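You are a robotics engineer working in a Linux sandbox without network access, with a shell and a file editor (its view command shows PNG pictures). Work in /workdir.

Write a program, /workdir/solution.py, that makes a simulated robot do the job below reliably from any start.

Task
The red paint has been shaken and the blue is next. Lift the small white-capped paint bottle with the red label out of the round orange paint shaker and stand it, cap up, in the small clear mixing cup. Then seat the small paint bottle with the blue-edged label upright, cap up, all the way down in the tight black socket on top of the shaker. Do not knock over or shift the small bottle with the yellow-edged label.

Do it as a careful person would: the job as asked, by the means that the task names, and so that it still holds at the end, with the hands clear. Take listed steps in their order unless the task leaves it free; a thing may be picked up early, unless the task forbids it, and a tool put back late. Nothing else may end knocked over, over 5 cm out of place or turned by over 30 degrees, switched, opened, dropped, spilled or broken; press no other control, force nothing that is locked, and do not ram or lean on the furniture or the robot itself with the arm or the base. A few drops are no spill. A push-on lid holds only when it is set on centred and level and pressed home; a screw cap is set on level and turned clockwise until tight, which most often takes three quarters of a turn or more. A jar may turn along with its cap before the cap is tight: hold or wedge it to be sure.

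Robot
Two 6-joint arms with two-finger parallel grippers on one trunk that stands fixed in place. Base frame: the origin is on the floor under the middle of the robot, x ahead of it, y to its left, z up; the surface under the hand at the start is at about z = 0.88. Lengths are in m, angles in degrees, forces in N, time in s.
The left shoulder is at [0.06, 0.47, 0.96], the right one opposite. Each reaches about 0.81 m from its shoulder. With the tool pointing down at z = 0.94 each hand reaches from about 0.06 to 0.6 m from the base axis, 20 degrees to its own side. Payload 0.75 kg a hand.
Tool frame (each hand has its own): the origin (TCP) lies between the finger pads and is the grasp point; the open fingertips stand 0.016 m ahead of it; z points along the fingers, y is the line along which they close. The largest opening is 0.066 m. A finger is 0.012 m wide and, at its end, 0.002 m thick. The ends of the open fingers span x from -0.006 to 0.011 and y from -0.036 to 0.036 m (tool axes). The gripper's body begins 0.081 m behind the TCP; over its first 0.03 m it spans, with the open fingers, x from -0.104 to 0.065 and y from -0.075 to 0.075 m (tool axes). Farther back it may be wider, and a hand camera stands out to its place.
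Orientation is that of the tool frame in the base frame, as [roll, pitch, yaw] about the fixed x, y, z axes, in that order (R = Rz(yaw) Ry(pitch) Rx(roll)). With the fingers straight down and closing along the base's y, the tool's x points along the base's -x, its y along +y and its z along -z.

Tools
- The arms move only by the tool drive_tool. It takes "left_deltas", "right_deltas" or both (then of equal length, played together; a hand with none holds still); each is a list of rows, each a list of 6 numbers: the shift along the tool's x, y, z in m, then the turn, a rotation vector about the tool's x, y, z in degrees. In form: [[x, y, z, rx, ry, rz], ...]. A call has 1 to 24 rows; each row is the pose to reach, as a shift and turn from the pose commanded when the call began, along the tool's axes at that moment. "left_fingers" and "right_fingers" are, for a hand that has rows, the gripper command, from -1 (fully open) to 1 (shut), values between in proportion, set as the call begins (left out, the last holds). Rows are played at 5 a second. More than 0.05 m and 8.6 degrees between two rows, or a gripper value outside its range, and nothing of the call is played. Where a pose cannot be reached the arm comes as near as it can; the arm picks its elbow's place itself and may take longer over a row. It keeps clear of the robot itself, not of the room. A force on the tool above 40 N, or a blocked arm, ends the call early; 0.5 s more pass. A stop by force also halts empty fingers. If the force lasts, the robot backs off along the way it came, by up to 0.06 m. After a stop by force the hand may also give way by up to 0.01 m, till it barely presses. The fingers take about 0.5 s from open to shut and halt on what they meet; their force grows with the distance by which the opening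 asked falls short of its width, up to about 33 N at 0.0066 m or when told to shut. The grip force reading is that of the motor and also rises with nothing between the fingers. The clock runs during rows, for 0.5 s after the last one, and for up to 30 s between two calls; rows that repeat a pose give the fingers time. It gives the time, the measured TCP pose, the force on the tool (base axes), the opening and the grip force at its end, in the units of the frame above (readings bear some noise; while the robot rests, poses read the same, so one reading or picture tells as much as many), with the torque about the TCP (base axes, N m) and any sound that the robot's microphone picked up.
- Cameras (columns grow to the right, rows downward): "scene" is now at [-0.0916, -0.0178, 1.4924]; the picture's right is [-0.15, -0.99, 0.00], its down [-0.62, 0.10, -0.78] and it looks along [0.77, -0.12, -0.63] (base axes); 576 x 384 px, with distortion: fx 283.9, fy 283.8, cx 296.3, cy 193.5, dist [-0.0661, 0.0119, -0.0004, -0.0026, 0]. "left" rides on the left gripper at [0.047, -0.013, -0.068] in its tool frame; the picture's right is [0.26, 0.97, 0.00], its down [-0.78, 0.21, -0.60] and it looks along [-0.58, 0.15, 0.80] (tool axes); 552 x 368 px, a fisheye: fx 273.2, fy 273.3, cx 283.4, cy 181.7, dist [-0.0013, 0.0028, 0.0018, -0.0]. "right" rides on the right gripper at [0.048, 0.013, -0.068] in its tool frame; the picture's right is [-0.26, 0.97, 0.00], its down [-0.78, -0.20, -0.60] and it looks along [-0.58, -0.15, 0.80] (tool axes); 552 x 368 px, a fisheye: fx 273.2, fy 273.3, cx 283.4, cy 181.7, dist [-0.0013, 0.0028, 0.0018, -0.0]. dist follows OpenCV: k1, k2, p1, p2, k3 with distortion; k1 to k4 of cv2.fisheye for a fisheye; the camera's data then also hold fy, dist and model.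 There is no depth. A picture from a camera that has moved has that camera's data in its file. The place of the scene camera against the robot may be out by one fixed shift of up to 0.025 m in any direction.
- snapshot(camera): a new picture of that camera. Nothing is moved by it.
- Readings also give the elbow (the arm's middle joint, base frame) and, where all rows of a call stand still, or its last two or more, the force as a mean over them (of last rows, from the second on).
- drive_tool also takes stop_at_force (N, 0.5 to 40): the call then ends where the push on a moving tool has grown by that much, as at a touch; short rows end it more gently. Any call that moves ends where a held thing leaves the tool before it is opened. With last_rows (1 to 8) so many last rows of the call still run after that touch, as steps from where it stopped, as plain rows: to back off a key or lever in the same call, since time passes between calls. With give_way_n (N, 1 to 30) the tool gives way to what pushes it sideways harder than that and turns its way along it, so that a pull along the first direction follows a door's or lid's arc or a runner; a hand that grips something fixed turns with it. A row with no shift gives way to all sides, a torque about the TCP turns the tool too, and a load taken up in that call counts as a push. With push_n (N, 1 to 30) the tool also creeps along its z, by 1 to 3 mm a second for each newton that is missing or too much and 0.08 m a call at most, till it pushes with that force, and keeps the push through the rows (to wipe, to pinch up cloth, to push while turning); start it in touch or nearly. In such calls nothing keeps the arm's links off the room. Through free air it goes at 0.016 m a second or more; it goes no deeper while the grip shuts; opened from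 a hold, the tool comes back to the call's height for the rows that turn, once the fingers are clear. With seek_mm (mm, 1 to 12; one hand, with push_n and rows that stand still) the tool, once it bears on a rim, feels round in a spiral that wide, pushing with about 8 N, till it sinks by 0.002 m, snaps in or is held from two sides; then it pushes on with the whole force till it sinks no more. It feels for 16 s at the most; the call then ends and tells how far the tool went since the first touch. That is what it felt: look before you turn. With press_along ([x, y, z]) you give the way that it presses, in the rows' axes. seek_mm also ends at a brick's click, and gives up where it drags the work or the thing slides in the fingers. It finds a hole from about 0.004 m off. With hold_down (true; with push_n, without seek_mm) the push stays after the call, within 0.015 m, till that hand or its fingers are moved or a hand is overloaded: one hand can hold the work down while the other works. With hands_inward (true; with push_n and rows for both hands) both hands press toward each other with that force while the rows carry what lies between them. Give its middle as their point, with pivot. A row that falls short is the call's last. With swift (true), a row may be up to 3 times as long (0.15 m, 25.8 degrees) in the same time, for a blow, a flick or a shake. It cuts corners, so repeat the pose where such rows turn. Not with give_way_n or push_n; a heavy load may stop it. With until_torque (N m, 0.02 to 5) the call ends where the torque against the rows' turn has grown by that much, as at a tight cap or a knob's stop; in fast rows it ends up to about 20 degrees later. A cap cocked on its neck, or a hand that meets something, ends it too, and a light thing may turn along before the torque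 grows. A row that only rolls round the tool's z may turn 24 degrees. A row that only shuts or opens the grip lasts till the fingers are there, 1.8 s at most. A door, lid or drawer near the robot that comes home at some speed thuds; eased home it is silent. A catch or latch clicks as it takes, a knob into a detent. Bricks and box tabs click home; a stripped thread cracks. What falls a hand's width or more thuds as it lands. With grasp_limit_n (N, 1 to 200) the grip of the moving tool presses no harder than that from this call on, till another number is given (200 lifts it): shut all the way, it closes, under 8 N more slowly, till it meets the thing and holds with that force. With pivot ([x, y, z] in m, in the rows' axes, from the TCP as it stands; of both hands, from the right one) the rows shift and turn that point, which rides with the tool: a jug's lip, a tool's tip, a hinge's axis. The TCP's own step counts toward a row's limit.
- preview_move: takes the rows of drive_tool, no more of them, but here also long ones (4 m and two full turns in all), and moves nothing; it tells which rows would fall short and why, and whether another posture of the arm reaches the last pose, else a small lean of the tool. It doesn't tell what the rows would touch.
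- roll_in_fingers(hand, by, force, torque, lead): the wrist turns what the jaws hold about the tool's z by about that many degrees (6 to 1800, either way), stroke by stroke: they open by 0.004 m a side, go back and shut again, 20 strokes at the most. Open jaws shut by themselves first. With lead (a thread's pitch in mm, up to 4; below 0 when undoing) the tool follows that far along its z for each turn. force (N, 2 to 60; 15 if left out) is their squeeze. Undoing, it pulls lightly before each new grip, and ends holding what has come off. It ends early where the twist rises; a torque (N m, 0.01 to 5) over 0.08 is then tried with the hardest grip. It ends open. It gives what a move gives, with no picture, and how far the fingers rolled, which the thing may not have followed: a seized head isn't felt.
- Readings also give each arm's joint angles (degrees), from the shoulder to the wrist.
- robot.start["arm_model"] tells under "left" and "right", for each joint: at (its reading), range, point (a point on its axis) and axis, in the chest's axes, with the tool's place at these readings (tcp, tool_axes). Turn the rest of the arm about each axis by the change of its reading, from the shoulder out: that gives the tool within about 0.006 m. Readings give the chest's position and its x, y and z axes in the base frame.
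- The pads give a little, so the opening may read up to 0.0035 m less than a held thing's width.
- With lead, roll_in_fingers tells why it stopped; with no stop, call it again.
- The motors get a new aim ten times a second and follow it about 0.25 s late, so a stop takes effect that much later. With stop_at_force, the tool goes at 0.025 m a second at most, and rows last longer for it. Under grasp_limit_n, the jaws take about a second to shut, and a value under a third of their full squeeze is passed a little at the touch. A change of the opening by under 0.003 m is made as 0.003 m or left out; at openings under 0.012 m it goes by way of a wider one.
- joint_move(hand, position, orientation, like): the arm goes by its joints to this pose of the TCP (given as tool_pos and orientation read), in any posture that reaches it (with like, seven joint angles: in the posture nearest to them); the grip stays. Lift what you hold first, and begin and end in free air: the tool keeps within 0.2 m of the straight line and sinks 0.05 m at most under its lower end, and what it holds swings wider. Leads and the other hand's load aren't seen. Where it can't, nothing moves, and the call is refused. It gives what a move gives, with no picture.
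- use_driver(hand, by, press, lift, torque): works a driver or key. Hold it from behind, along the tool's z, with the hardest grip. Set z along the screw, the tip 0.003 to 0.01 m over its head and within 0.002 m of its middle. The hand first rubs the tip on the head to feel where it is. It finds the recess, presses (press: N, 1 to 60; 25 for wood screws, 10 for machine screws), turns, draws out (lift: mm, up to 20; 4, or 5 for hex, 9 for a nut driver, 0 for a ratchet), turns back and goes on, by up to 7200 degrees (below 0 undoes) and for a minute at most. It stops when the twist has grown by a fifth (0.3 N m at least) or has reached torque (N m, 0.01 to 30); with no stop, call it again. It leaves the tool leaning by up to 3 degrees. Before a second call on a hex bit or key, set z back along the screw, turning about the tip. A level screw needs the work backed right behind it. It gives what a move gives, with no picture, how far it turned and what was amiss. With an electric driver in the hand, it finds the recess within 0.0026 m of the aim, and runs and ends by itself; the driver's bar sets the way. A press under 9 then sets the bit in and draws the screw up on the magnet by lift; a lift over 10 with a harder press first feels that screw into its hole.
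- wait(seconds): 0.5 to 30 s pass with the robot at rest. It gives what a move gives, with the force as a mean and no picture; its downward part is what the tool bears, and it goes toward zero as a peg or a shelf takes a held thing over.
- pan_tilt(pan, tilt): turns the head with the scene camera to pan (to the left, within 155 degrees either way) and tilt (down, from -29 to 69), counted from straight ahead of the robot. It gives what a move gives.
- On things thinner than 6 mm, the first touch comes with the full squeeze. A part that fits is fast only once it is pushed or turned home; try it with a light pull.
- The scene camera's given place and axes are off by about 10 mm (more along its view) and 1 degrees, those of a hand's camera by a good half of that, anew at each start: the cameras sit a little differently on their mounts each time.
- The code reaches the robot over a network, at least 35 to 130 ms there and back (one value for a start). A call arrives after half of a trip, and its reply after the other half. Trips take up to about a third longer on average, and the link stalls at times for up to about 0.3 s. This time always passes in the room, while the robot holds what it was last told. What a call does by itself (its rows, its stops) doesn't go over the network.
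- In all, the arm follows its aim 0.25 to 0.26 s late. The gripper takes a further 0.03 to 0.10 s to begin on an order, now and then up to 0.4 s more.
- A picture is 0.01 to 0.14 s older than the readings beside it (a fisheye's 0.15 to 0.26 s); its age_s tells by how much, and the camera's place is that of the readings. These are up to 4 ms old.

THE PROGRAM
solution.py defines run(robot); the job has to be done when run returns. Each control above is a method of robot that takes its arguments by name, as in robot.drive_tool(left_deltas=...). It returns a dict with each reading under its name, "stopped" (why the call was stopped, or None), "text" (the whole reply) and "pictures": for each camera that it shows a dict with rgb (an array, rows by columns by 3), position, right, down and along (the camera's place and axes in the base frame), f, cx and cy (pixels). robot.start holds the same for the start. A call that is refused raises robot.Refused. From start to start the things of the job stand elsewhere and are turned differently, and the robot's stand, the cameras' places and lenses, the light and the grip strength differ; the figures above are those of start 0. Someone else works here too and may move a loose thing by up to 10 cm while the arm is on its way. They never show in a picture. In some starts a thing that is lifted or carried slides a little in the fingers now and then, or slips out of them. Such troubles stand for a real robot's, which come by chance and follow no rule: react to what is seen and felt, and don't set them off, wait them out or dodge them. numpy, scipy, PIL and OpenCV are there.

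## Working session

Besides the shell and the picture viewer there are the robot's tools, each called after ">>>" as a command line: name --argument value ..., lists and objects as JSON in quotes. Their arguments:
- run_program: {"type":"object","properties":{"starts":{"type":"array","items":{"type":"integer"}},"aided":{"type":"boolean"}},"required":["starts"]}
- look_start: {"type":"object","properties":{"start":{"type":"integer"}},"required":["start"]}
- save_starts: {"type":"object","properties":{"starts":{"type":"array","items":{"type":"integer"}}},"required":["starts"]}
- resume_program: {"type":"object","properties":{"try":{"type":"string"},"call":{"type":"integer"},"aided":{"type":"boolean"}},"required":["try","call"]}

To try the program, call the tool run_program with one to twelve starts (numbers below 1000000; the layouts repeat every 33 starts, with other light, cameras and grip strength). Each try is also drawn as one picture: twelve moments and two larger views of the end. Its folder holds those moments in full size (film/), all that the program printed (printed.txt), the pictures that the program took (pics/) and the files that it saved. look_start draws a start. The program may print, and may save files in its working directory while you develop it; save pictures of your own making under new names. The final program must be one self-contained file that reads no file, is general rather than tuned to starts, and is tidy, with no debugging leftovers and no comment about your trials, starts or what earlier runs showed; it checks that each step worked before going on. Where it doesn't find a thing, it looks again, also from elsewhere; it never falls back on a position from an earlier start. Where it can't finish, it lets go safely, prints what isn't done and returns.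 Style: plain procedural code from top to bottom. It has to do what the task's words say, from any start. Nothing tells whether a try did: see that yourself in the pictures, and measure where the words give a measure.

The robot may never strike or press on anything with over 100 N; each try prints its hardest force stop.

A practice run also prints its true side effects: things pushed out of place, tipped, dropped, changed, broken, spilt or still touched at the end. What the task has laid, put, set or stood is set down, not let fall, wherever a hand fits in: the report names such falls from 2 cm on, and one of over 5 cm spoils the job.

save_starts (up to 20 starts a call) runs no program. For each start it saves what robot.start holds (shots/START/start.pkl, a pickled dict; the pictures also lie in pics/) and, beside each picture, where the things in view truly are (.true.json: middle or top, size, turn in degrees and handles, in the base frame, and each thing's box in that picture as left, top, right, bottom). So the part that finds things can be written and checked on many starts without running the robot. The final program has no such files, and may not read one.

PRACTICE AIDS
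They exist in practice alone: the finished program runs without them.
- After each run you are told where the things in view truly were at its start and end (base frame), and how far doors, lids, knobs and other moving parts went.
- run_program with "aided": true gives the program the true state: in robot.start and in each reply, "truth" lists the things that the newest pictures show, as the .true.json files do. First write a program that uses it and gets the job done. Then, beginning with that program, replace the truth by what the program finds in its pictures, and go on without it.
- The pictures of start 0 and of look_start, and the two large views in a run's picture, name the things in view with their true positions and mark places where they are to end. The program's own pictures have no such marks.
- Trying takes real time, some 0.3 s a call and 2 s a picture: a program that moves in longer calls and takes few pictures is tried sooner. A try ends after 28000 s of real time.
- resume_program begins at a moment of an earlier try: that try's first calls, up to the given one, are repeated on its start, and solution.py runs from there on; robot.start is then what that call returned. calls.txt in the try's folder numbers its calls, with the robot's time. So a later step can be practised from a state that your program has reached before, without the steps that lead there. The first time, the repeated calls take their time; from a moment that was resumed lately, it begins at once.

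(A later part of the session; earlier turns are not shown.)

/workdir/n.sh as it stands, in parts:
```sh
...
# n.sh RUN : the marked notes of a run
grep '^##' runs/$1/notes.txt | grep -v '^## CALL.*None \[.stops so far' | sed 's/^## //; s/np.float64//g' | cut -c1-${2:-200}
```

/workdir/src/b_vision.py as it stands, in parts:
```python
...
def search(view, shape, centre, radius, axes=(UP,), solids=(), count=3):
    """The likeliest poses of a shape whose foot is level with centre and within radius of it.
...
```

>>> run_program --starts '[1,2,4,6,7,8]' --aided true

```text
start 1: the program ran to its end; ended at 232 s after 140 calls; force stops 0; side effects: none; picture: runs/009_start1/film.png
truly, at the start (base frame, m): paint bottle middle [0.53, -0.1, 0.988], turned 90.0 degrees; funnel cup top [0.393, 0.156, 0.884], turned -86.0 degrees; paint bottle middle [0.415, -0.1, 0.917], turned -90.0 degrees; vortex cup top [0.53, -0.1, 0.951], turned -90.0 degrees; paint bottle middle [0.415, -0.16, 0.917], turned -90.0 degrees; red paint can nozzle middle [0.5, 0.055, 1.07], slid to -0.0 (shut 0.0, open 0.003); primer can nozzle middle [0.5, 0.14, 1.07], slid to -0.0 (shut 0.0, open 0.003); red paint can middle [0.5, 0.055, 0.97], turned -90.0 degrees; mixing cup middle [0.393, 0.156, 0.905], turned -86.0 degrees; paint bottle cap middle [0.415, -0.1, 0.946], turned -90.0 degrees; spray booth power switch middle [0.462, 0.255, 1.242], turned to -9.0 degrees (shut -9.0, open 9.0); primer can middle [0.5, 0.14, 0.97], turned -90.0 degrees; paint bottle cap middle [0.53, -0.1, 1.017], turned 90.0 degrees; paint bottle cap middle [0.415, -0.16, 0.946], turned -90.0 degrees; filament dryer start button middle [0.24, -0.932, 0.914], slid to -0.0 (shut 0.0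, open 0.003); vacuum former vacuum switch middle [0.48, -0.561, 0.93], turned to -9.0 degrees (shut -9.0, open 9.0)
truly, at the end (base frame, m): paint bottle middle [0.395, 0.158, 0.921], turned 115.0 degrees; funnel cup top [0.393, 0.156, 0.884], turned -86.0 degrees; paint bottle middle [0.53, -0.1, 0.988], turned -114.0 degrees; vortex cup top [0.53, -0.1, 0.951], turned -90.0 degrees; paint bottle middle [0.415, -0.16, 0.917], turned -90.0 degrees; spray booth power switch middle [0.462, 0.255, 1.242], turned to -9.0 degrees (shut -9.0, open 9.0); vacuum former power switch middle [0.479, -0.381, 0.93], turned to -9.0 degrees (shut -9.0, open 9.0); paint bottle cap middle [0.395, 0.158, 0.95], turned 115.0 degrees; vacuum former vacuum switch middle [0.48, -0.561, 0.93], turned to -9.0 degrees (shut -9.0, open 9.0); soap mould pattern middle [0.44, -0.25, 0.891], turned -90.0 degrees; paint bottle cap middle [0.415, -0.16, 0.946], turned -90.0 degrees; mixing cup middle [0.393, 0.156, 0.905], turned -86.0 degrees; vacuum former frame middle [0.574, -0.471, 0.999], slid to -0.0 (shut 0.0, open 0.195); primer can nozzle middle [0.5, 0.14, 1.07], slid to -0.0 (shut 0.0, open 0.003); vacuum former clamp ring middle [0.601, -0.498, 1.006], turned to -0.0 degrees (shut 0.0, open 92.0); vacuum former middle [0.619, -0.47, 1.085], turned -90.0 degrees
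truly, parts that move: red paint can nozzle slides from 0 (shut) to 3 (open) mm: -0 at the start, -0 to -0 on the way, -0 at the end; primer can nozzle slides from 0 (shut) to 3 (open) mm: -0 at the start, -0 to -0 on the way, -0 at the end; spray booth power switch turns from -9 (shut) to 9 (open) degrees: -9 at the start, -9 to -9 on the way, -9 at the end; filament dryer start button slides from 0 (shut) to 3 (open) mm: -0 at the start, -0 to -0 on the way, -0 at the end; vacuum former vacuum switch turns from -9 (shut) to 9 (open) degrees: -9 at the start, -9 to -9 on the way, -9 at the end; vacuum former power switch turns from -9 (shut) to 9 (open) degrees: -9 at the start, -9 to -9 on the way, -9 at the end; paint shaker cup slides from 0 (shut) to 4 (open) mm: -0 at the start, -0 to 4 on the way, -0 at the end; vacuum former frame slides from 0 (shut) to 195 (open) mm: -0 at the start, -0 to -0 on the way, -0 at the end

start 2: the program ran to its end; ended at 442 s after 283 calls; force stops 0; side effects: none; picture: runs/009_start2/film.png
truly, at the start (base frame, m): paint bottle middle [0.53, -0.1, 0.988], turned 90.0 degrees; funnel cup top [0.415, 0.154, 0.884], turned -32.0 degrees; paint bottle middle [0.415, -0.1, 0.917], turned -90.0 degrees; vortex cup top [0.53, -0.1, 0.951], turned -90.0 degrees; paint bottle middle [0.415, -0.16, 0.917], turned -90.0 degrees; primer can nozzle middle [0.5, 0.14, 1.07], slid to -0.0 (shut 0.0, open 0.003); red paint can nozzle middle [0.5, 0.055, 1.07], slid to -0.0 (shut 0.0, open 0.003); spray booth power switch middle [0.463, 0.255, 1.242], turned to -9.0 degrees (shut -9.0, open 9.0); mixing cup middle [0.415, 0.154, 0.905], turned -32.0 degrees; primer can middle [0.5, 0.14, 0.97], turned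 -90.0 degrees; red paint can middle [0.5, 0.055, 0.97], turned -90.0 degrees; paint bottle cap middle [0.415, -0.1, 0.946], turned -90.0 degrees; filament dryer start button middle [0.24, -0.932, 0.914], slid to -0.0 (shut 0.0, open 0.003); vacuum former vacuum switch middle [0.481, -0.56, 0.93], turned to -9.0 degrees (shut -9.0, open 9.0); paint bottle cap middle [0.53, -0.1, 1.017], turned 90.0 degrees; paint bottle cap middle [0.415, -0.16, 0.946], turned -90.0 degrees
truly, at the end (base frame, m): paint bottle middle [0.417, 0.153, 0.921], turned 148.0 degrees; funnel cup top [0.415, 0.154, 0.884], turned -32.0 degrees; paint bottle middle [0.495, -0.199, 0.917], turned -123.0 degrees; vortex cup top [0.53, -0.1, 0.951], turned -90.0 degrees; paint bottle middle [0.415, -0.16, 0.917], turned -90.0 degrees; spray booth power switch middle [0.463, 0.255, 1.242], turned to -9.0 degrees (shut -9.0, open 9.0); vacuum former power switch middle [0.481, -0.38, 0.93], turned to -9.0 degrees (shut -9.0, open 9.0); vacuum former vacuum switch middle [0.481, -0.56, 0.93], turned to -9.0 degrees (shut -9.0, open 9.0); paint bottle cap middle [0.415, -0.16, 0.946], turned -90.0 degrees; soap mould pattern middle [0.44, -0.25, 0.891], turned -90.0 degrees; paint bottle cap middle [0.417, 0.153, 0.95], turned 148.0 degrees; vacuum former frame middle [0.575, -0.47, 0.999], slid to -0.0 (shut 0.0, open 0.195); primer can nozzle middle [0.5, 0.14, 1.07], slid to -0.0 (shut 0.0, open 0.003); mixing cup middle [0.415, 0.154, 0.905], turned -32.0 degrees; paint bottle cap middle [0.495, -0.199, 0.946], turned -123.0 degrees; vacuum former clamp ring middle [0.602, -0.498, 1.006], turned to -0.0 degrees (shut 0.0, open 92.0)
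truly, parts that move: primer can nozzle slides from 0 (shut) to 3 (open) mm: -0 at the start, -0 to -0 on the way, -0 at the end; red paint can nozzle slides from 0 (shut) to 3 (open) mm: -0 at the start, -0 to -0 on the way, -0 at the end; spray booth power switch turns from -9 (shut) to 9 (open) degrees: -9 at the start, -9 to -9 on the way, -9 at the end; filament dryer start button slides from 0 (shut) to 3 (open) mm: -0 at the start, -0 to -0 on the way, -0 at the end; vacuum former vacuum switch turns from -9 (shut) to 9 (open) degrees: -9 at the start, -9 to -9 on the way, -9 at the end; vacuum former power switch turns from -9 (shut) to 9 (open) degrees: -9 at the start, -9 to -9 on the way, -9 at the end; vacuum former frame slides from 0 (shut) to 195 (open) mm: -0 at the start, -0 to -0 on the way, -0 at the end; vacuum former clamp ring turns from 0 (shut) to 92 (open) degrees: -0 at the start, -0 to -0 on the way, -0 at the end
Setback: the right arm does not reach the cup with this grip
Setback: the right arm does not reach the cup with this grip
Setback: the right arm does not reach the cup with this grip
Setback: the right arm does not reach the cup with this grip
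Setback: the right arm does not reach the shaker with this grip
Setback: the right arm does not reach the shaker with this grip
Not done: the blue bottle is not in the shaker.

start 4: the program ran to its end; ended at 388 s after 263 calls; force stops 0; side effects: none; picture: runs/009_start4/film.png
truly, at the start (base frame, m): paint bottle middle [0.53, -0.1, 0.988], turned 90.0 degrees; funnel cup top [0.401, 0.081, 0.884], turned -139.0 degrees; paint bottle middle [0.415, -0.1, 0.917], turned -90.0 degrees; vortex cup top [0.53, -0.1, 0.951], turned -90.0 degrees; paint bottle middle [0.415, -0.16, 0.917], turned -90.0 degrees; red paint can nozzle middle [0.5, 0.055, 1.07], slid to -0.0 (shut 0.0, open 0.003); paint bottle cap middle [0.415, -0.16, 0.946], turned -90.0 degrees; primer can nozzle middle [0.5, 0.14, 1.07], slid to -0.0 (shut 0.0, open 0.003); paint bottle cap middle [0.415, -0.1, 0.946], turned -90.0 degrees; mixing cup middle [0.401, 0.081, 0.905], turned -139.0 degrees; spray booth power switch middle [0.463, 0.255, 1.242], turned to -9.0 degrees (shut -9.0, open 9.0); red paint can middle [0.5, 0.055, 0.97], turned -90.0 degrees; primer can middle [0.5, 0.14, 0.97], turned -90.0 degrees; paint bottle cap middle [0.53, -0.1, 1.017], turned 90.0 degrees; soap mould pattern middle [0.44, -0.25, 0.891], turned -90.0 degrees; paint shaker cup middle [0.53, -0.1, 0.952], slid to -0.0 (shut 0.0, open 0.004)
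truly, at the end (base frame, m): paint bottle middle [0.402, 0.083, 0.921], turned 109.0 degrees; funnel cup top [0.401, 0.081, 0.884], turned -139.0 degrees; paint bottle middle [0.401, -0.102, 0.917], turned -96.0 degrees; vortex cup top [0.53, -0.1, 0.951], turned -90.0 degrees; paint bottle middle [0.415, -0.16, 0.917], turned -90.0 degrees; spray booth power switch middle [0.463, 0.255, 1.242], turned to -9.0 degrees (shut -9.0, open 9.0); vacuum former power switch middle [0.481, -0.38, 0.93], turned to -9.0 degrees (shut -9.0, open 9.0); vacuum former vacuum switch middle [0.481, -0.56, 0.93], turned to -9.0 degrees (shut -9.0, open 9.0); soap mould pattern middle [0.44, -0.25, 0.891], turned -90.0 degrees; paint bottle cap middle [0.415, -0.16, 0.946], turned -90.0 degrees; vacuum former frame middle [0.575, -0.47, 0.999], slid to -0.0 (shut 0.0, open 0.195); primer can nozzle middle [0.5, 0.14, 1.07], slid to -0.0 (shut 0.0, open 0.003); paint bottle cap middle [0.401, -0.102, 0.946], turned -96.0 degrees; vacuum former clamp ring middle [0.602, -0.498, 1.006], turned to -0.0 degrees (shut 0.0, open 92.0); vacuum former middle [0.62, -0.47, 1.085], turned -90.0 degrees; paint bottle cap middle [0.402, 0.083, 0.95], turned 109.0 degrees
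truly, parts that move: red paint can nozzle slides from 0 (shut) to 3 (open) mm: -0 at the start, -0 to -0 on the way, -0 at the end; primer can nozzle slides from 0 (shut) to 3 (open) mm: -0 at the start, -0 to -0 on the way, -0 at the end; spray booth power switch turns from -9 (shut) to 9 (open) degrees: -9 at the start, -9 to -9 on the way, -9 at the end; paint shaker cup slides from 0 (shut) to 4 (open) mm: -0 at the start, -0 to -0 on the way, -0 at the end; vacuum former power switch turns from -9 (shut) to 9 (open) degrees: -9 at the start, -9 to -9 on the way, -9 at the end; vacuum former vacuum switch turns from -9 (shut) to 9 (open) degrees: -9 at the start, -9 to -9 on the way, -9 at the end; vacuum former frame slides from 0 (shut) to 195 (open) mm: -0 at the start, -0 to -0 on the way, -0 at the end; vacuum former clamp ring turns from 0 (shut) to 92 (open) degrees: -0 at the start, -0 to -0 on the way, -0 at the end
Setback: the right arm does not reach the cup with this grip
Setback: the right arm does not reach the cup with this grip
Setback: the right arm does not reach the shaker with this grip
Setback: the right arm does not reach the shaker with this grip
Setback: the right arm does not reach the shaker with this grip
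Setback: the right arm does not reach the shaker with this grip
Not done: the blue bottle is not in the shaker.

start 6: the program ran to its end; ended at 240 s after 156 calls; force stops 0; side effects: none; picture: runs/009_start6/film.png
truly, at the start (base frame, m): paint bottle middle [0.53, -0.1, 0.988], turned 90.0 degrees; funnel cup top [0.408, -0.016, 0.884], turned -125.0 degrees; paint bottle middle [0.415, -0.1, 0.917], turned -90.0 degrees; vortex cup top [0.53, -0.1, 0.951], turned -90.0 degrees; paint bottle middle [0.415, -0.16, 0.917], turned -90.0 degrees; spray booth power switch middle [0.463, 0.255, 1.242], turned to -9.0 degrees (shut -9.0, open 9.0); filament dryer start button middle [0.24, -0.932, 0.914], slid to -0.0 (shut 0.0, open 0.003); vacuum former vacuum switch middle [0.481, -0.56, 0.93], turned to -9.0 degrees (shut -9.0, open 9.0); filament dryer timer dial middle [0.06, -0.925, 0.911], turned to 0.0 degrees (shut 0.0, open 140.0); desk sign blank middle [0.59, 0.45, 0.954], turned -90.0 degrees; spray booth turntable middle [0.59, 0.45, 0.891], turned to 0.0 degrees (shut 0.0, open 360.0); primer can nozzle middle [0.5, 0.14, 1.07], slid to -0.0 (shut 0.0, open 0.003); filament dryer lid middle [0.145, -1.071, 1.021], turned to -0.0 degrees (shut 0.0, open 100.0); primer can middle [0.5, 0.14, 0.97], turned -90.0 degrees; vacuum former frame middle [0.575, -0.47, 0.999], slid to -0.0 (shut 0.0, open 0.195); vacuum former clamp ring middle [0.602, -0.498, 1.006], turned to -0.0 degrees (shut 0.0, open 92.0)
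truly, at the end (base frame, m): paint bottle middle [0.409, -0.014, 0.921], turned 105.0 degrees; funnel cup top [0.408, -0.016, 0.884], turned -125.0 degrees; paint bottle middle [0.53, -0.1, 0.988], turned -117.0 degrees; vortex cup top [0.53, -0.1, 0.951], turned -90.0 degrees; paint bottle middle [0.415, -0.16, 0.917], turned -90.0 degrees; spray booth power switch middle [0.463, 0.255, 1.242], turned to -9.0 degrees (shut -9.0, open 9.0); vacuum former power switch middle [0.481, -0.38, 0.93], turned to -9.0 degrees (shut -9.0, open 9.0); vacuum former vacuum switch middle [0.481, -0.56, 0.93], turned to -9.0 degrees (shut -9.0, open 9.0); paint bottle cap middle [0.415, -0.16, 0.946], turned -90.0 degrees; soap mould pattern middle [0.44, -0.25, 0.891], turned -90.0 degrees; vacuum former frame middle [0.575, -0.47, 0.999], slid to -0.0 (shut 0.0, open 0.195); primer can nozzle middle [0.5, 0.14, 1.07], slid to -0.0 (shut 0.0, open 0.003); vacuum former clamp ring middle [0.602, -0.498, 1.006], turned to -0.0 degrees (shut 0.0, open 92.0); vacuum former middle [0.62, -0.47, 1.085], turned -90.0 degrees; desk sign blank middle [0.59, 0.45, 0.954], turned -90.0 degrees; primer can middle [0.5, 0.14, 0.97], turned -90.0 degrees
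truly, parts that move: spray booth power switch turns from -9 (shut) to 9 (open) degrees: -9 at the start, -9 to -9 on the way, -9 at the end; filament dryer start button slides from 0 (shut) to 3 (open) mm: -0 at the start, -0 to -0 on the way, -0 at the end; vacuum former vacuum switch turns from -9 (shut) to 9 (open) degrees: -9 at the start, -9 to -9 on the way, -9 at the end; filament dryer timer dial turns from 0 (shut) to 140 (open) degrees: 0 at the start, 0 to 0 on the way, 0 at the end; spray booth turntable turns from 0 (shut) to 360 (open) degrees: 0 at the start, 0 to 0 on the way, 0 at the end; primer can nozzle slides from 0 (shut) to 3 (open) mm: -0 at the start, -0 to -0 on the way, -0 at the end; filament dryer lid turns from 0 (shut) to 100 (open) degrees: -0 at the start, -0 to -0 on the way, -0 at the end; vacuum former frame slides from 0 (shut) to 195 (open) mm: -0 at the start, -0 to -0 on the way, -0 at the end
Setback: the fingers missed the cap of the red bottle

start 7: the program ran to its end; ended at 200 s after 133 calls; force stops 0; side effects: none; picture: runs/009_start7/film.png
truly, at the start (base frame, m): paint bottle middle [0.58, -0.15, 0.988], turned 90.0 degrees; funnel cup top [0.462, -0.071, 0.884], turned 145.0 degrees; paint bottle middle [0.465, -0.15, 0.917], turned -90.0 degrees; vortex cup top [0.58, -0.15, 0.951], turned -90.0 degrees; paint bottle middle [0.465, -0.21, 0.917], turned -90.0 degrees; paint bottle cap middle [0.465, -0.21, 0.946], turned -90.0 degrees; paint bottle cap middle [0.465, -0.15, 0.946], turned -90.0 degrees; soap mould pattern middle [0.49, -0.3, 0.891], turned -90.0 degrees; paint bottle cap middle [0.58, -0.15, 1.017], turned 90.0 degrees; vacuum former power switch middle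 [0.531, -0.43, 0.93], turned to -9.0 degrees (shut -9.0, open 9.0); spray booth power switch middle [0.513, 0.205, 1.242], turned to -9.0 degrees (shut -9.0, open 9.0); mixing cup middle [0.462, -0.071, 0.905], turned 145.0 degrees; paint shaker cup middle [0.58, -0.15, 0.952], slid to -0.0 (shut 0.0, open 0.004); paint shaker middle [0.58, -0.15, 0.911], turned -90.0 degrees; red paint can nozzle middle [0.55, 0.005, 1.07], slid to -0.0 (shut 0.0, open 0.003); desk sign blank middle [0.64, 0.4, 0.954], turned -90.0 degrees
truly, at the end (base frame, m): paint bottle middle [0.463, -0.068, 0.921], turned 103.0 degrees; funnel cup top [0.462, -0.071, 0.884], turned 145.0 degrees; paint bottle middle [0.58, -0.15, 0.988], turned -121.0 degrees; vortex cup top [0.58, -0.15, 0.951], turned -90.0 degrees; paint bottle middle [0.465, -0.21, 0.917], turned -90.0 degrees; spray booth power switch middle [0.513, 0.205, 1.242], turned to -9.0 degrees (shut -9.0, open 9.0); paint bottle cap middle [0.465, -0.21, 0.946], turned -90.0 degrees; vacuum former power switch middle [0.531, -0.43, 0.93], turned to -9.0 degrees (shut -9.0, open 9.0); soap mould pattern middle [0.49, -0.3, 0.891], turned -90.0 degrees; vacuum former vacuum switch middle [0.531, -0.61, 0.93], turned to -9.0 degrees (shut -9.0, open 9.0); vacuum former frame middle [0.625, -0.52, 0.999], slid to -0.0 (shut 0.0, open 0.195)
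truly, parts that move: vacuum former power switch turns from -9 (shut) to 9 (open) degrees: -9 at the start, -9 to -9 on the way, -9 at the end; spray booth power switch turns from -9 (shut) to 9 (open) degrees: -9 at the start, -9 to -9 on the way, -9 at the end; paint shaker cup slides from 0 (shut) to 4 (open) mm: -0 at the start, -0 to 4 on the way, -0 at the end; red paint can nozzle slides from 0 (shut) to 3 (open) mm: -0 at the start, -0 to -0 on the way, -0 at the end; spray booth turntable turns from 0 (shut) to 360 (open) degrees: 0 at the start, 0 to 0 on the way, 0 at the end; vacuum former vacuum switch turns from -9 (shut) to 9 (open) degrees: -9 at the start, -9 to -9 on the way, -9 at the end; vacuum former frame slides from 0 (shut) to 195 (open) mm: -0 at the start, -0 to -0 on the way, -0 at the end; primer can nozzle slides from 0 (shut) to 3 (open) mm: -0 at the start, -0 to -0 on the way, -0 at the end

start 8: the program ran to its end; ended at 200 s after 129 calls; force stops 0; side effects: none; picture: runs/009_start8/film.png
truly, at the start (base frame, m): paint bottle middle [0.48, -0.1, 0.988], turned 90.0 degrees; funnel cup top [0.355, 0.035, 0.884], turned 50.0 degrees; paint bottle middle [0.365, -0.1, 0.917], turned -90.0 degrees; vortex cup top [0.48, -0.1, 0.951], turned -90.0 degrees; paint bottle middle [0.365, -0.16, 0.917], turned -90.0 degrees; red paint can nozzle middle [0.45, 0.055, 1.07], slid to -0.0 (shut 0.0, open 0.003); primer can nozzle middle [0.45, 0.14, 1.07], slid to -0.0 (shut 0.0, open 0.003); paint bottle cap middle [0.365, -0.16, 0.946], turned -90.0 degrees; red paint can middle [0.45, 0.055, 0.97], turned -90.0 degrees; paint bottle cap middle [0.365, -0.1, 0.946], turned -90.0 degrees; primer can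 middle [0.45, 0.14, 0.97], turned -90.0 degrees; mixing cup middle [0.355, 0.035, 0.905], turned 50.0 degrees; paint bottle cap middle [0.48, -0.1, 1.017], turned 90.0 degrees; soap mould pattern middle [0.39, -0.25, 0.891], turned -90.0 degrees; paint shaker cup middle [0.48, -0.1, 0.952], slid to -0.0 (shut 0.0, open 0.004); vacuum former power switch middle [0.431, -0.38, 0.93], turned to -9.0 degrees (shut -9.0, open 9.0)
truly, at the end (base frame, m): paint bottle middle [0.356, 0.036, 0.921], turned 108.0 degrees; funnel cup top [0.355, 0.035, 0.884], turned 50.0 degrees; paint bottle middle [0.48, -0.1, 0.988], turned -115.0 degrees; vortex cup top [0.48, -0.1, 0.951], turned -90.0 degrees; paint bottle middle [0.365, -0.16, 0.917], turned -90.0 degrees; spray booth power switch middle [0.413, 0.255, 1.242], turned to -9.0 degrees (shut -9.0, open 9.0); vacuum former power switch middle [0.431, -0.38, 0.93], turned to -9.0 degrees (shut -9.0, open 9.0); vacuum former vacuum switch middle [0.431, -0.56, 0.93], turned to -9.0 degrees (shut -9.0, open 9.0); vacuum former frame middle [0.525, -0.47, 0.999], slid to -0.0 (shut 0.0, open 0.195); soap mould pattern middle [0.39, -0.25, 0.891], turned -90.0 degrees; paint bottle cap middle [0.365, -0.16, 0.946], turned -90.0 degrees; primer can nozzle middle [0.45, 0.14, 1.07], slid to -0.0 (shut 0.0, open 0.003); vacuum former clamp ring middle [0.552, -0.498, 1.006], turned to -0.0 degrees (shut 0.0, open 92.0); vacuum former middle [0.57, -0.47, 1.085], turned -90.0 degrees; desk sign blank middle [0.54, 0.45, 0.954], turned -90.0 degrees; styrene sheet middle [0.57, -0.47, 1.29], turned -90.0 degrees
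truly, parts that move: red paint can nozzle slides from 0 (shut) to 3 (open) mm: -0 at the start, -0 to -0 on the way, -0 at the end; primer can nozzle slides from 0 (shut) to 3 (open) mm: -0 at the start, -0 to -0 on the way, -0 at the end; paint shaker cup slides from 0 (shut) to 4 (open) mm: -0 at the start, -0 to 3 on the way, -0 at the end; vacuum former power switch turns from -9 (shut) to 9 (open) degrees: -9 at the start, -9 to -9 on the way, -9 at the end; vacuum former vacuum switch turns from -9 (shut) to 9 (open) degrees: -9 at the start, -9 to -9 on the way, -9 at the end; vacuum former frame slides from 0 (shut) to 195 (open) mm: -0 at the start, -0 to -0 on the way, -0 at the end; vacuum former clamp ring turns from 0 (shut) to 92 (open) degrees: -0 at the start, -0 to -0 on the way, -0 at the end; spray booth power switch turns from -9 (shut) to 9 (open) degrees: -9 at the start, -9 to -9 on the way, -9 at the end
```

```bash
cd /workdir; cat > s.sh <<'E'
#!/bin/bash
# s.sh RUN : short story of a run
python3 - "$@" <<'P'
import sys,re,numpy as np
for run in sys.argv[1:]:
    print('=====',run); view=0
    for l in open(f'runs/{run}/notes.txt').read().replace('np.float64','').split('\n'):
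        if l.startswith('VIEW'): view=int(l.split()[1])
        if not l.startswith('## '): continue
        l=re.sub(r'\s+',' ',l[3:]).replace('[ ','[').replace(' ]',']')
        if l.startswith(('down','front','stage')) or 'cost inf' in l or l.startswith('CALL') and " None ['stops so far" in l: continue
        if l.startswith('held'):
            d=np.array(re.search(r' d \[(.*?)\]',l).group(1).split(),float)
            if np.linalg.norm(d)<3.5: continue
            l=re.sub(r'q \[.*?\] ','',l)
        if l.startswith('verify'):
            v=[np.array(x.split(),float) for x in re.findall(r'\[(.*?)\]',l)[:2]]
            if np.abs(v[0]).max()<3.5 and np.abs(v[1]).max()<2 and l.endswith((' 0',' 1')): l='ok '+l.split()[1]
        print(view,l[:190])
P
E
chmod +x s.sh; ./s.sh 009_start{1,2,4,6,7,8}
```

```text
===== 009_start1
4 plan right red cup cost 1.6 (40.0, 0.0)
4 plan left red cup cost 4.8 (30.0, 10.0)
7 pick red miss [-0.3 0.2 -0.3] gap 0.0152 shifted [0.6 0.4 0.7]
14 verify red [1.3 -0.4 -0.5] [1.1 2.6] TRUE [0.395, 0.158, 0.921] tilt 0
15 ok red
17 plan right blue shaker cost 0.5 (65.0, 20.0)
17 plan left blue shaker cost 5.0 (30.0, -10.0)
20 pick blue miss [-0.4 0.3 -0.9] gap 0.0158 shifted [1. -0.3 -0.4]
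26 ok blue
27 ok blue
===== 009_start2
4 plan right red cup cost 2.4 (38.0, 0.0)
7 pick red miss [-0.3 0.3 0.7] gap 0.0143 shifted [0.2 -0. 0.4]
8 TROUBLE the right arm does not reach the cup with this grip
9 TROUBLE the right arm does not reach the cup with this grip
14 plan right red cup cost 2.8 (38.0, -10.0)
17 pick red miss [-0.5 0.1 -1.1] gap 0.0146 shifted [0.1 -0. 0.2]
18 held [66.8 0.3 53.3] d [11.8 0.2 13.3] [42.9 -0.] world [0.6033 -0.2001 0.897] [-4.7 -1.4] TRUE [0.587, -0.191, 0.934] tilt 5
18 TROUBLE the right arm does not reach the cup with this grip
23 plan right red cup cost 2.8 (38.0, -10.0)
26 pick red miss [-0.5 -0.3 -0.8] gap 0.0136 shifted [1. -0.4 1.9]
27 held [58.5 1. 37.7] d [3.7 1.2 -2.] [36. -1.1] world [0.6015 -0.202 0.9188] [0.9 0.7] TRUE [0.589, -0.192, 0.956] tilt 1
28 TROUBLE the right arm does not reach the cup with this grip
33 plan right red cup cost 2.5 (38.0, 0.0)
33 plan left red cup cost 0.0 (63.0, 0.0)
38 pick red miss [0.1 0.1 0.6] gap 0.0156 shifted [-0.2 0.4 -0.1]
39 held [33.1 -0.1 64.4] d [0.1 -0.3 4.3] [64.1 -0.1] world [0.4094 0.0501 0.902] [-0.1 -0.1] TRUE [0.403, 0.049, 0.939] tilt 1
45 ok red
46 ok red
48 plan right blue shaker cost 0.5 (65.0, 20.0)
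51 pick blue miss [-0.6 -0.1 0.2] gap 0.0156 shifted [-0.1 -0. -0.]
53 held [34.5 -0.2 74.8] d [3.2 -1.2 13.5] [68.2 0.] world [0.4967 -0.1893 0.9685] [-2.5 -0.1] TRUE [0.487, -0.19, 1.005] tilt 2
53 TROUBLE the right arm does not reach the shaker with this grip
54 TROUBLE the right arm does not reach the shaker with this grip
===== 009_start4
4 plan right red cup cost 0.1 (58.0, 0.0)
7 pick red miss [-0.1 1.3 -0.1] gap 0.0158 shifted [0.4 0. 0.5]
8 held [44.7 0.9 71.1] d [7. -0.4 13.3] [59.4 -0.7] world [0.5332 -0.0966 0.9724] [-1.1 -1.1] TRUE [0.532, -0.1, 1.01] tilt 1
8 TROUBLE the right arm does not reach the cup with this grip
9 TROUBLE the right arm does not reach the cup with this grip
14 plan right red cup cost 0.1 (58.0, 0.0)
17 pick red miss [-0.1 0.3 0.3] gap 0.0156 shifted [0.3 1. 1.3]
24 ok red
25 ok red
27 plan right blue shaker cost 0.4 (68.0, 20.0)
30 pick blue miss [-0. -0.5 -0.2] gap 0.0158 shifted [0.4 -0.5 1.5]
31 TROUBLE the right arm does not reach the shaker with this grip
32 TROUBLE the right arm does not reach the shaker with this grip
37 plan right blue shaker cost 0.8 (68.0, 30.0)
40 pick blue miss [0.3 -0.3 -0.1] gap 0.0158 shifted [0.1 0.3 0.2]
41 TROUBLE the right arm does not reach the shaker with this grip
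46 plan right blue shaker cost 0.8 (68.0, 30.0)
49 pick blue miss [0.5 0. -0.] gap 0.0156 shifted [-0.9 0.7 0.4]
50 held [34.5 -0.4 78.6] d [6.5 -0.1 15.1] [67.8 0.2] world [0.4014 -0.0955 0.8997] [-0. -0.3] TRUE [0.402, -0.098, 0.937] tilt 0
50 TROUBLE the right arm does not reach the shaker with this grip
===== 009_start6
4 plan right red cup cost 0.0 (63.0, 0.0)
7 CALL 37 drive_tool 65.8 stopped in row 2 (right hand): the held thing left the tool; the commanded pose is now the measured one ['stopped in row 2 (right hand): the held thing left the tool;
7 pick red miss [-0.7 0.2 3.9] gap 0.0083 shifted [0.2 0.4 -1.8]
7 TROUBLE the fingers missed the cap of the red bottle
9 plan right red cup cost 0.0 (63.0, 0.0)
12 pick red miss [0. -0.2 0.8] gap 0.0157 shifted [-0.8 0.4 0.6]
19 ok red
20 ok red
22 plan right blue shaker cost 0.5 (68.0, 20.0)
25 pick blue miss [-0.5 -0. 0.] gap 0.0157 shifted [0.2 -0.3 0.]
31 ok blue
32 ok blue
===== 009_start7
4 plan right red cup cost 0.0 (63.0, 0.0)
7 pick red miss [0.2 -0.3 0.6] gap 0.0155 shifted [0.7 0.5 0.6]
14 ok red
15 ok red
17 plan right blue shaker cost 0.8 (63.0, 30.0)
20 pick blue miss [0.2 -0.3 -0.8] gap 0.0155 shifted [0.5 0.2 0.3]
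26 ok blue
27 verify blue [-2. 0.2 -0.7] [2.3 0.1] TRUE [0.58, -0.15, 0.988] tilt 0
===== 009_start8
4 plan right red cup cost 0.0 (63.0, 0.0)
4 plan left red cup cost 1.8 (40.0, 10.0)
7 pick red miss [-0.3 -0.4 -1.1] gap 0.0155 shifted [-0.1 -0.5 -0.6]
14 ok red
15 ok red
17 plan right blue shaker cost 0.4 (65.0, 20.0)
17 plan left blue shaker cost 2.1 (40.0, 0.0)
20 pick blue miss [0.7 -0.1 0.] gap 0.0158 shifted [0.3 -0.3 0.2]
25 held [33.9 0.4 60.1] d [3.3 1.2 -1.6] [61.1 -0.4] world [0.4842 -0.0904 0.9485] [3.3 1.5] TRUE [0.482, -0.099, 0.986] tilt 3
26 ok blue
27 ok blue
```

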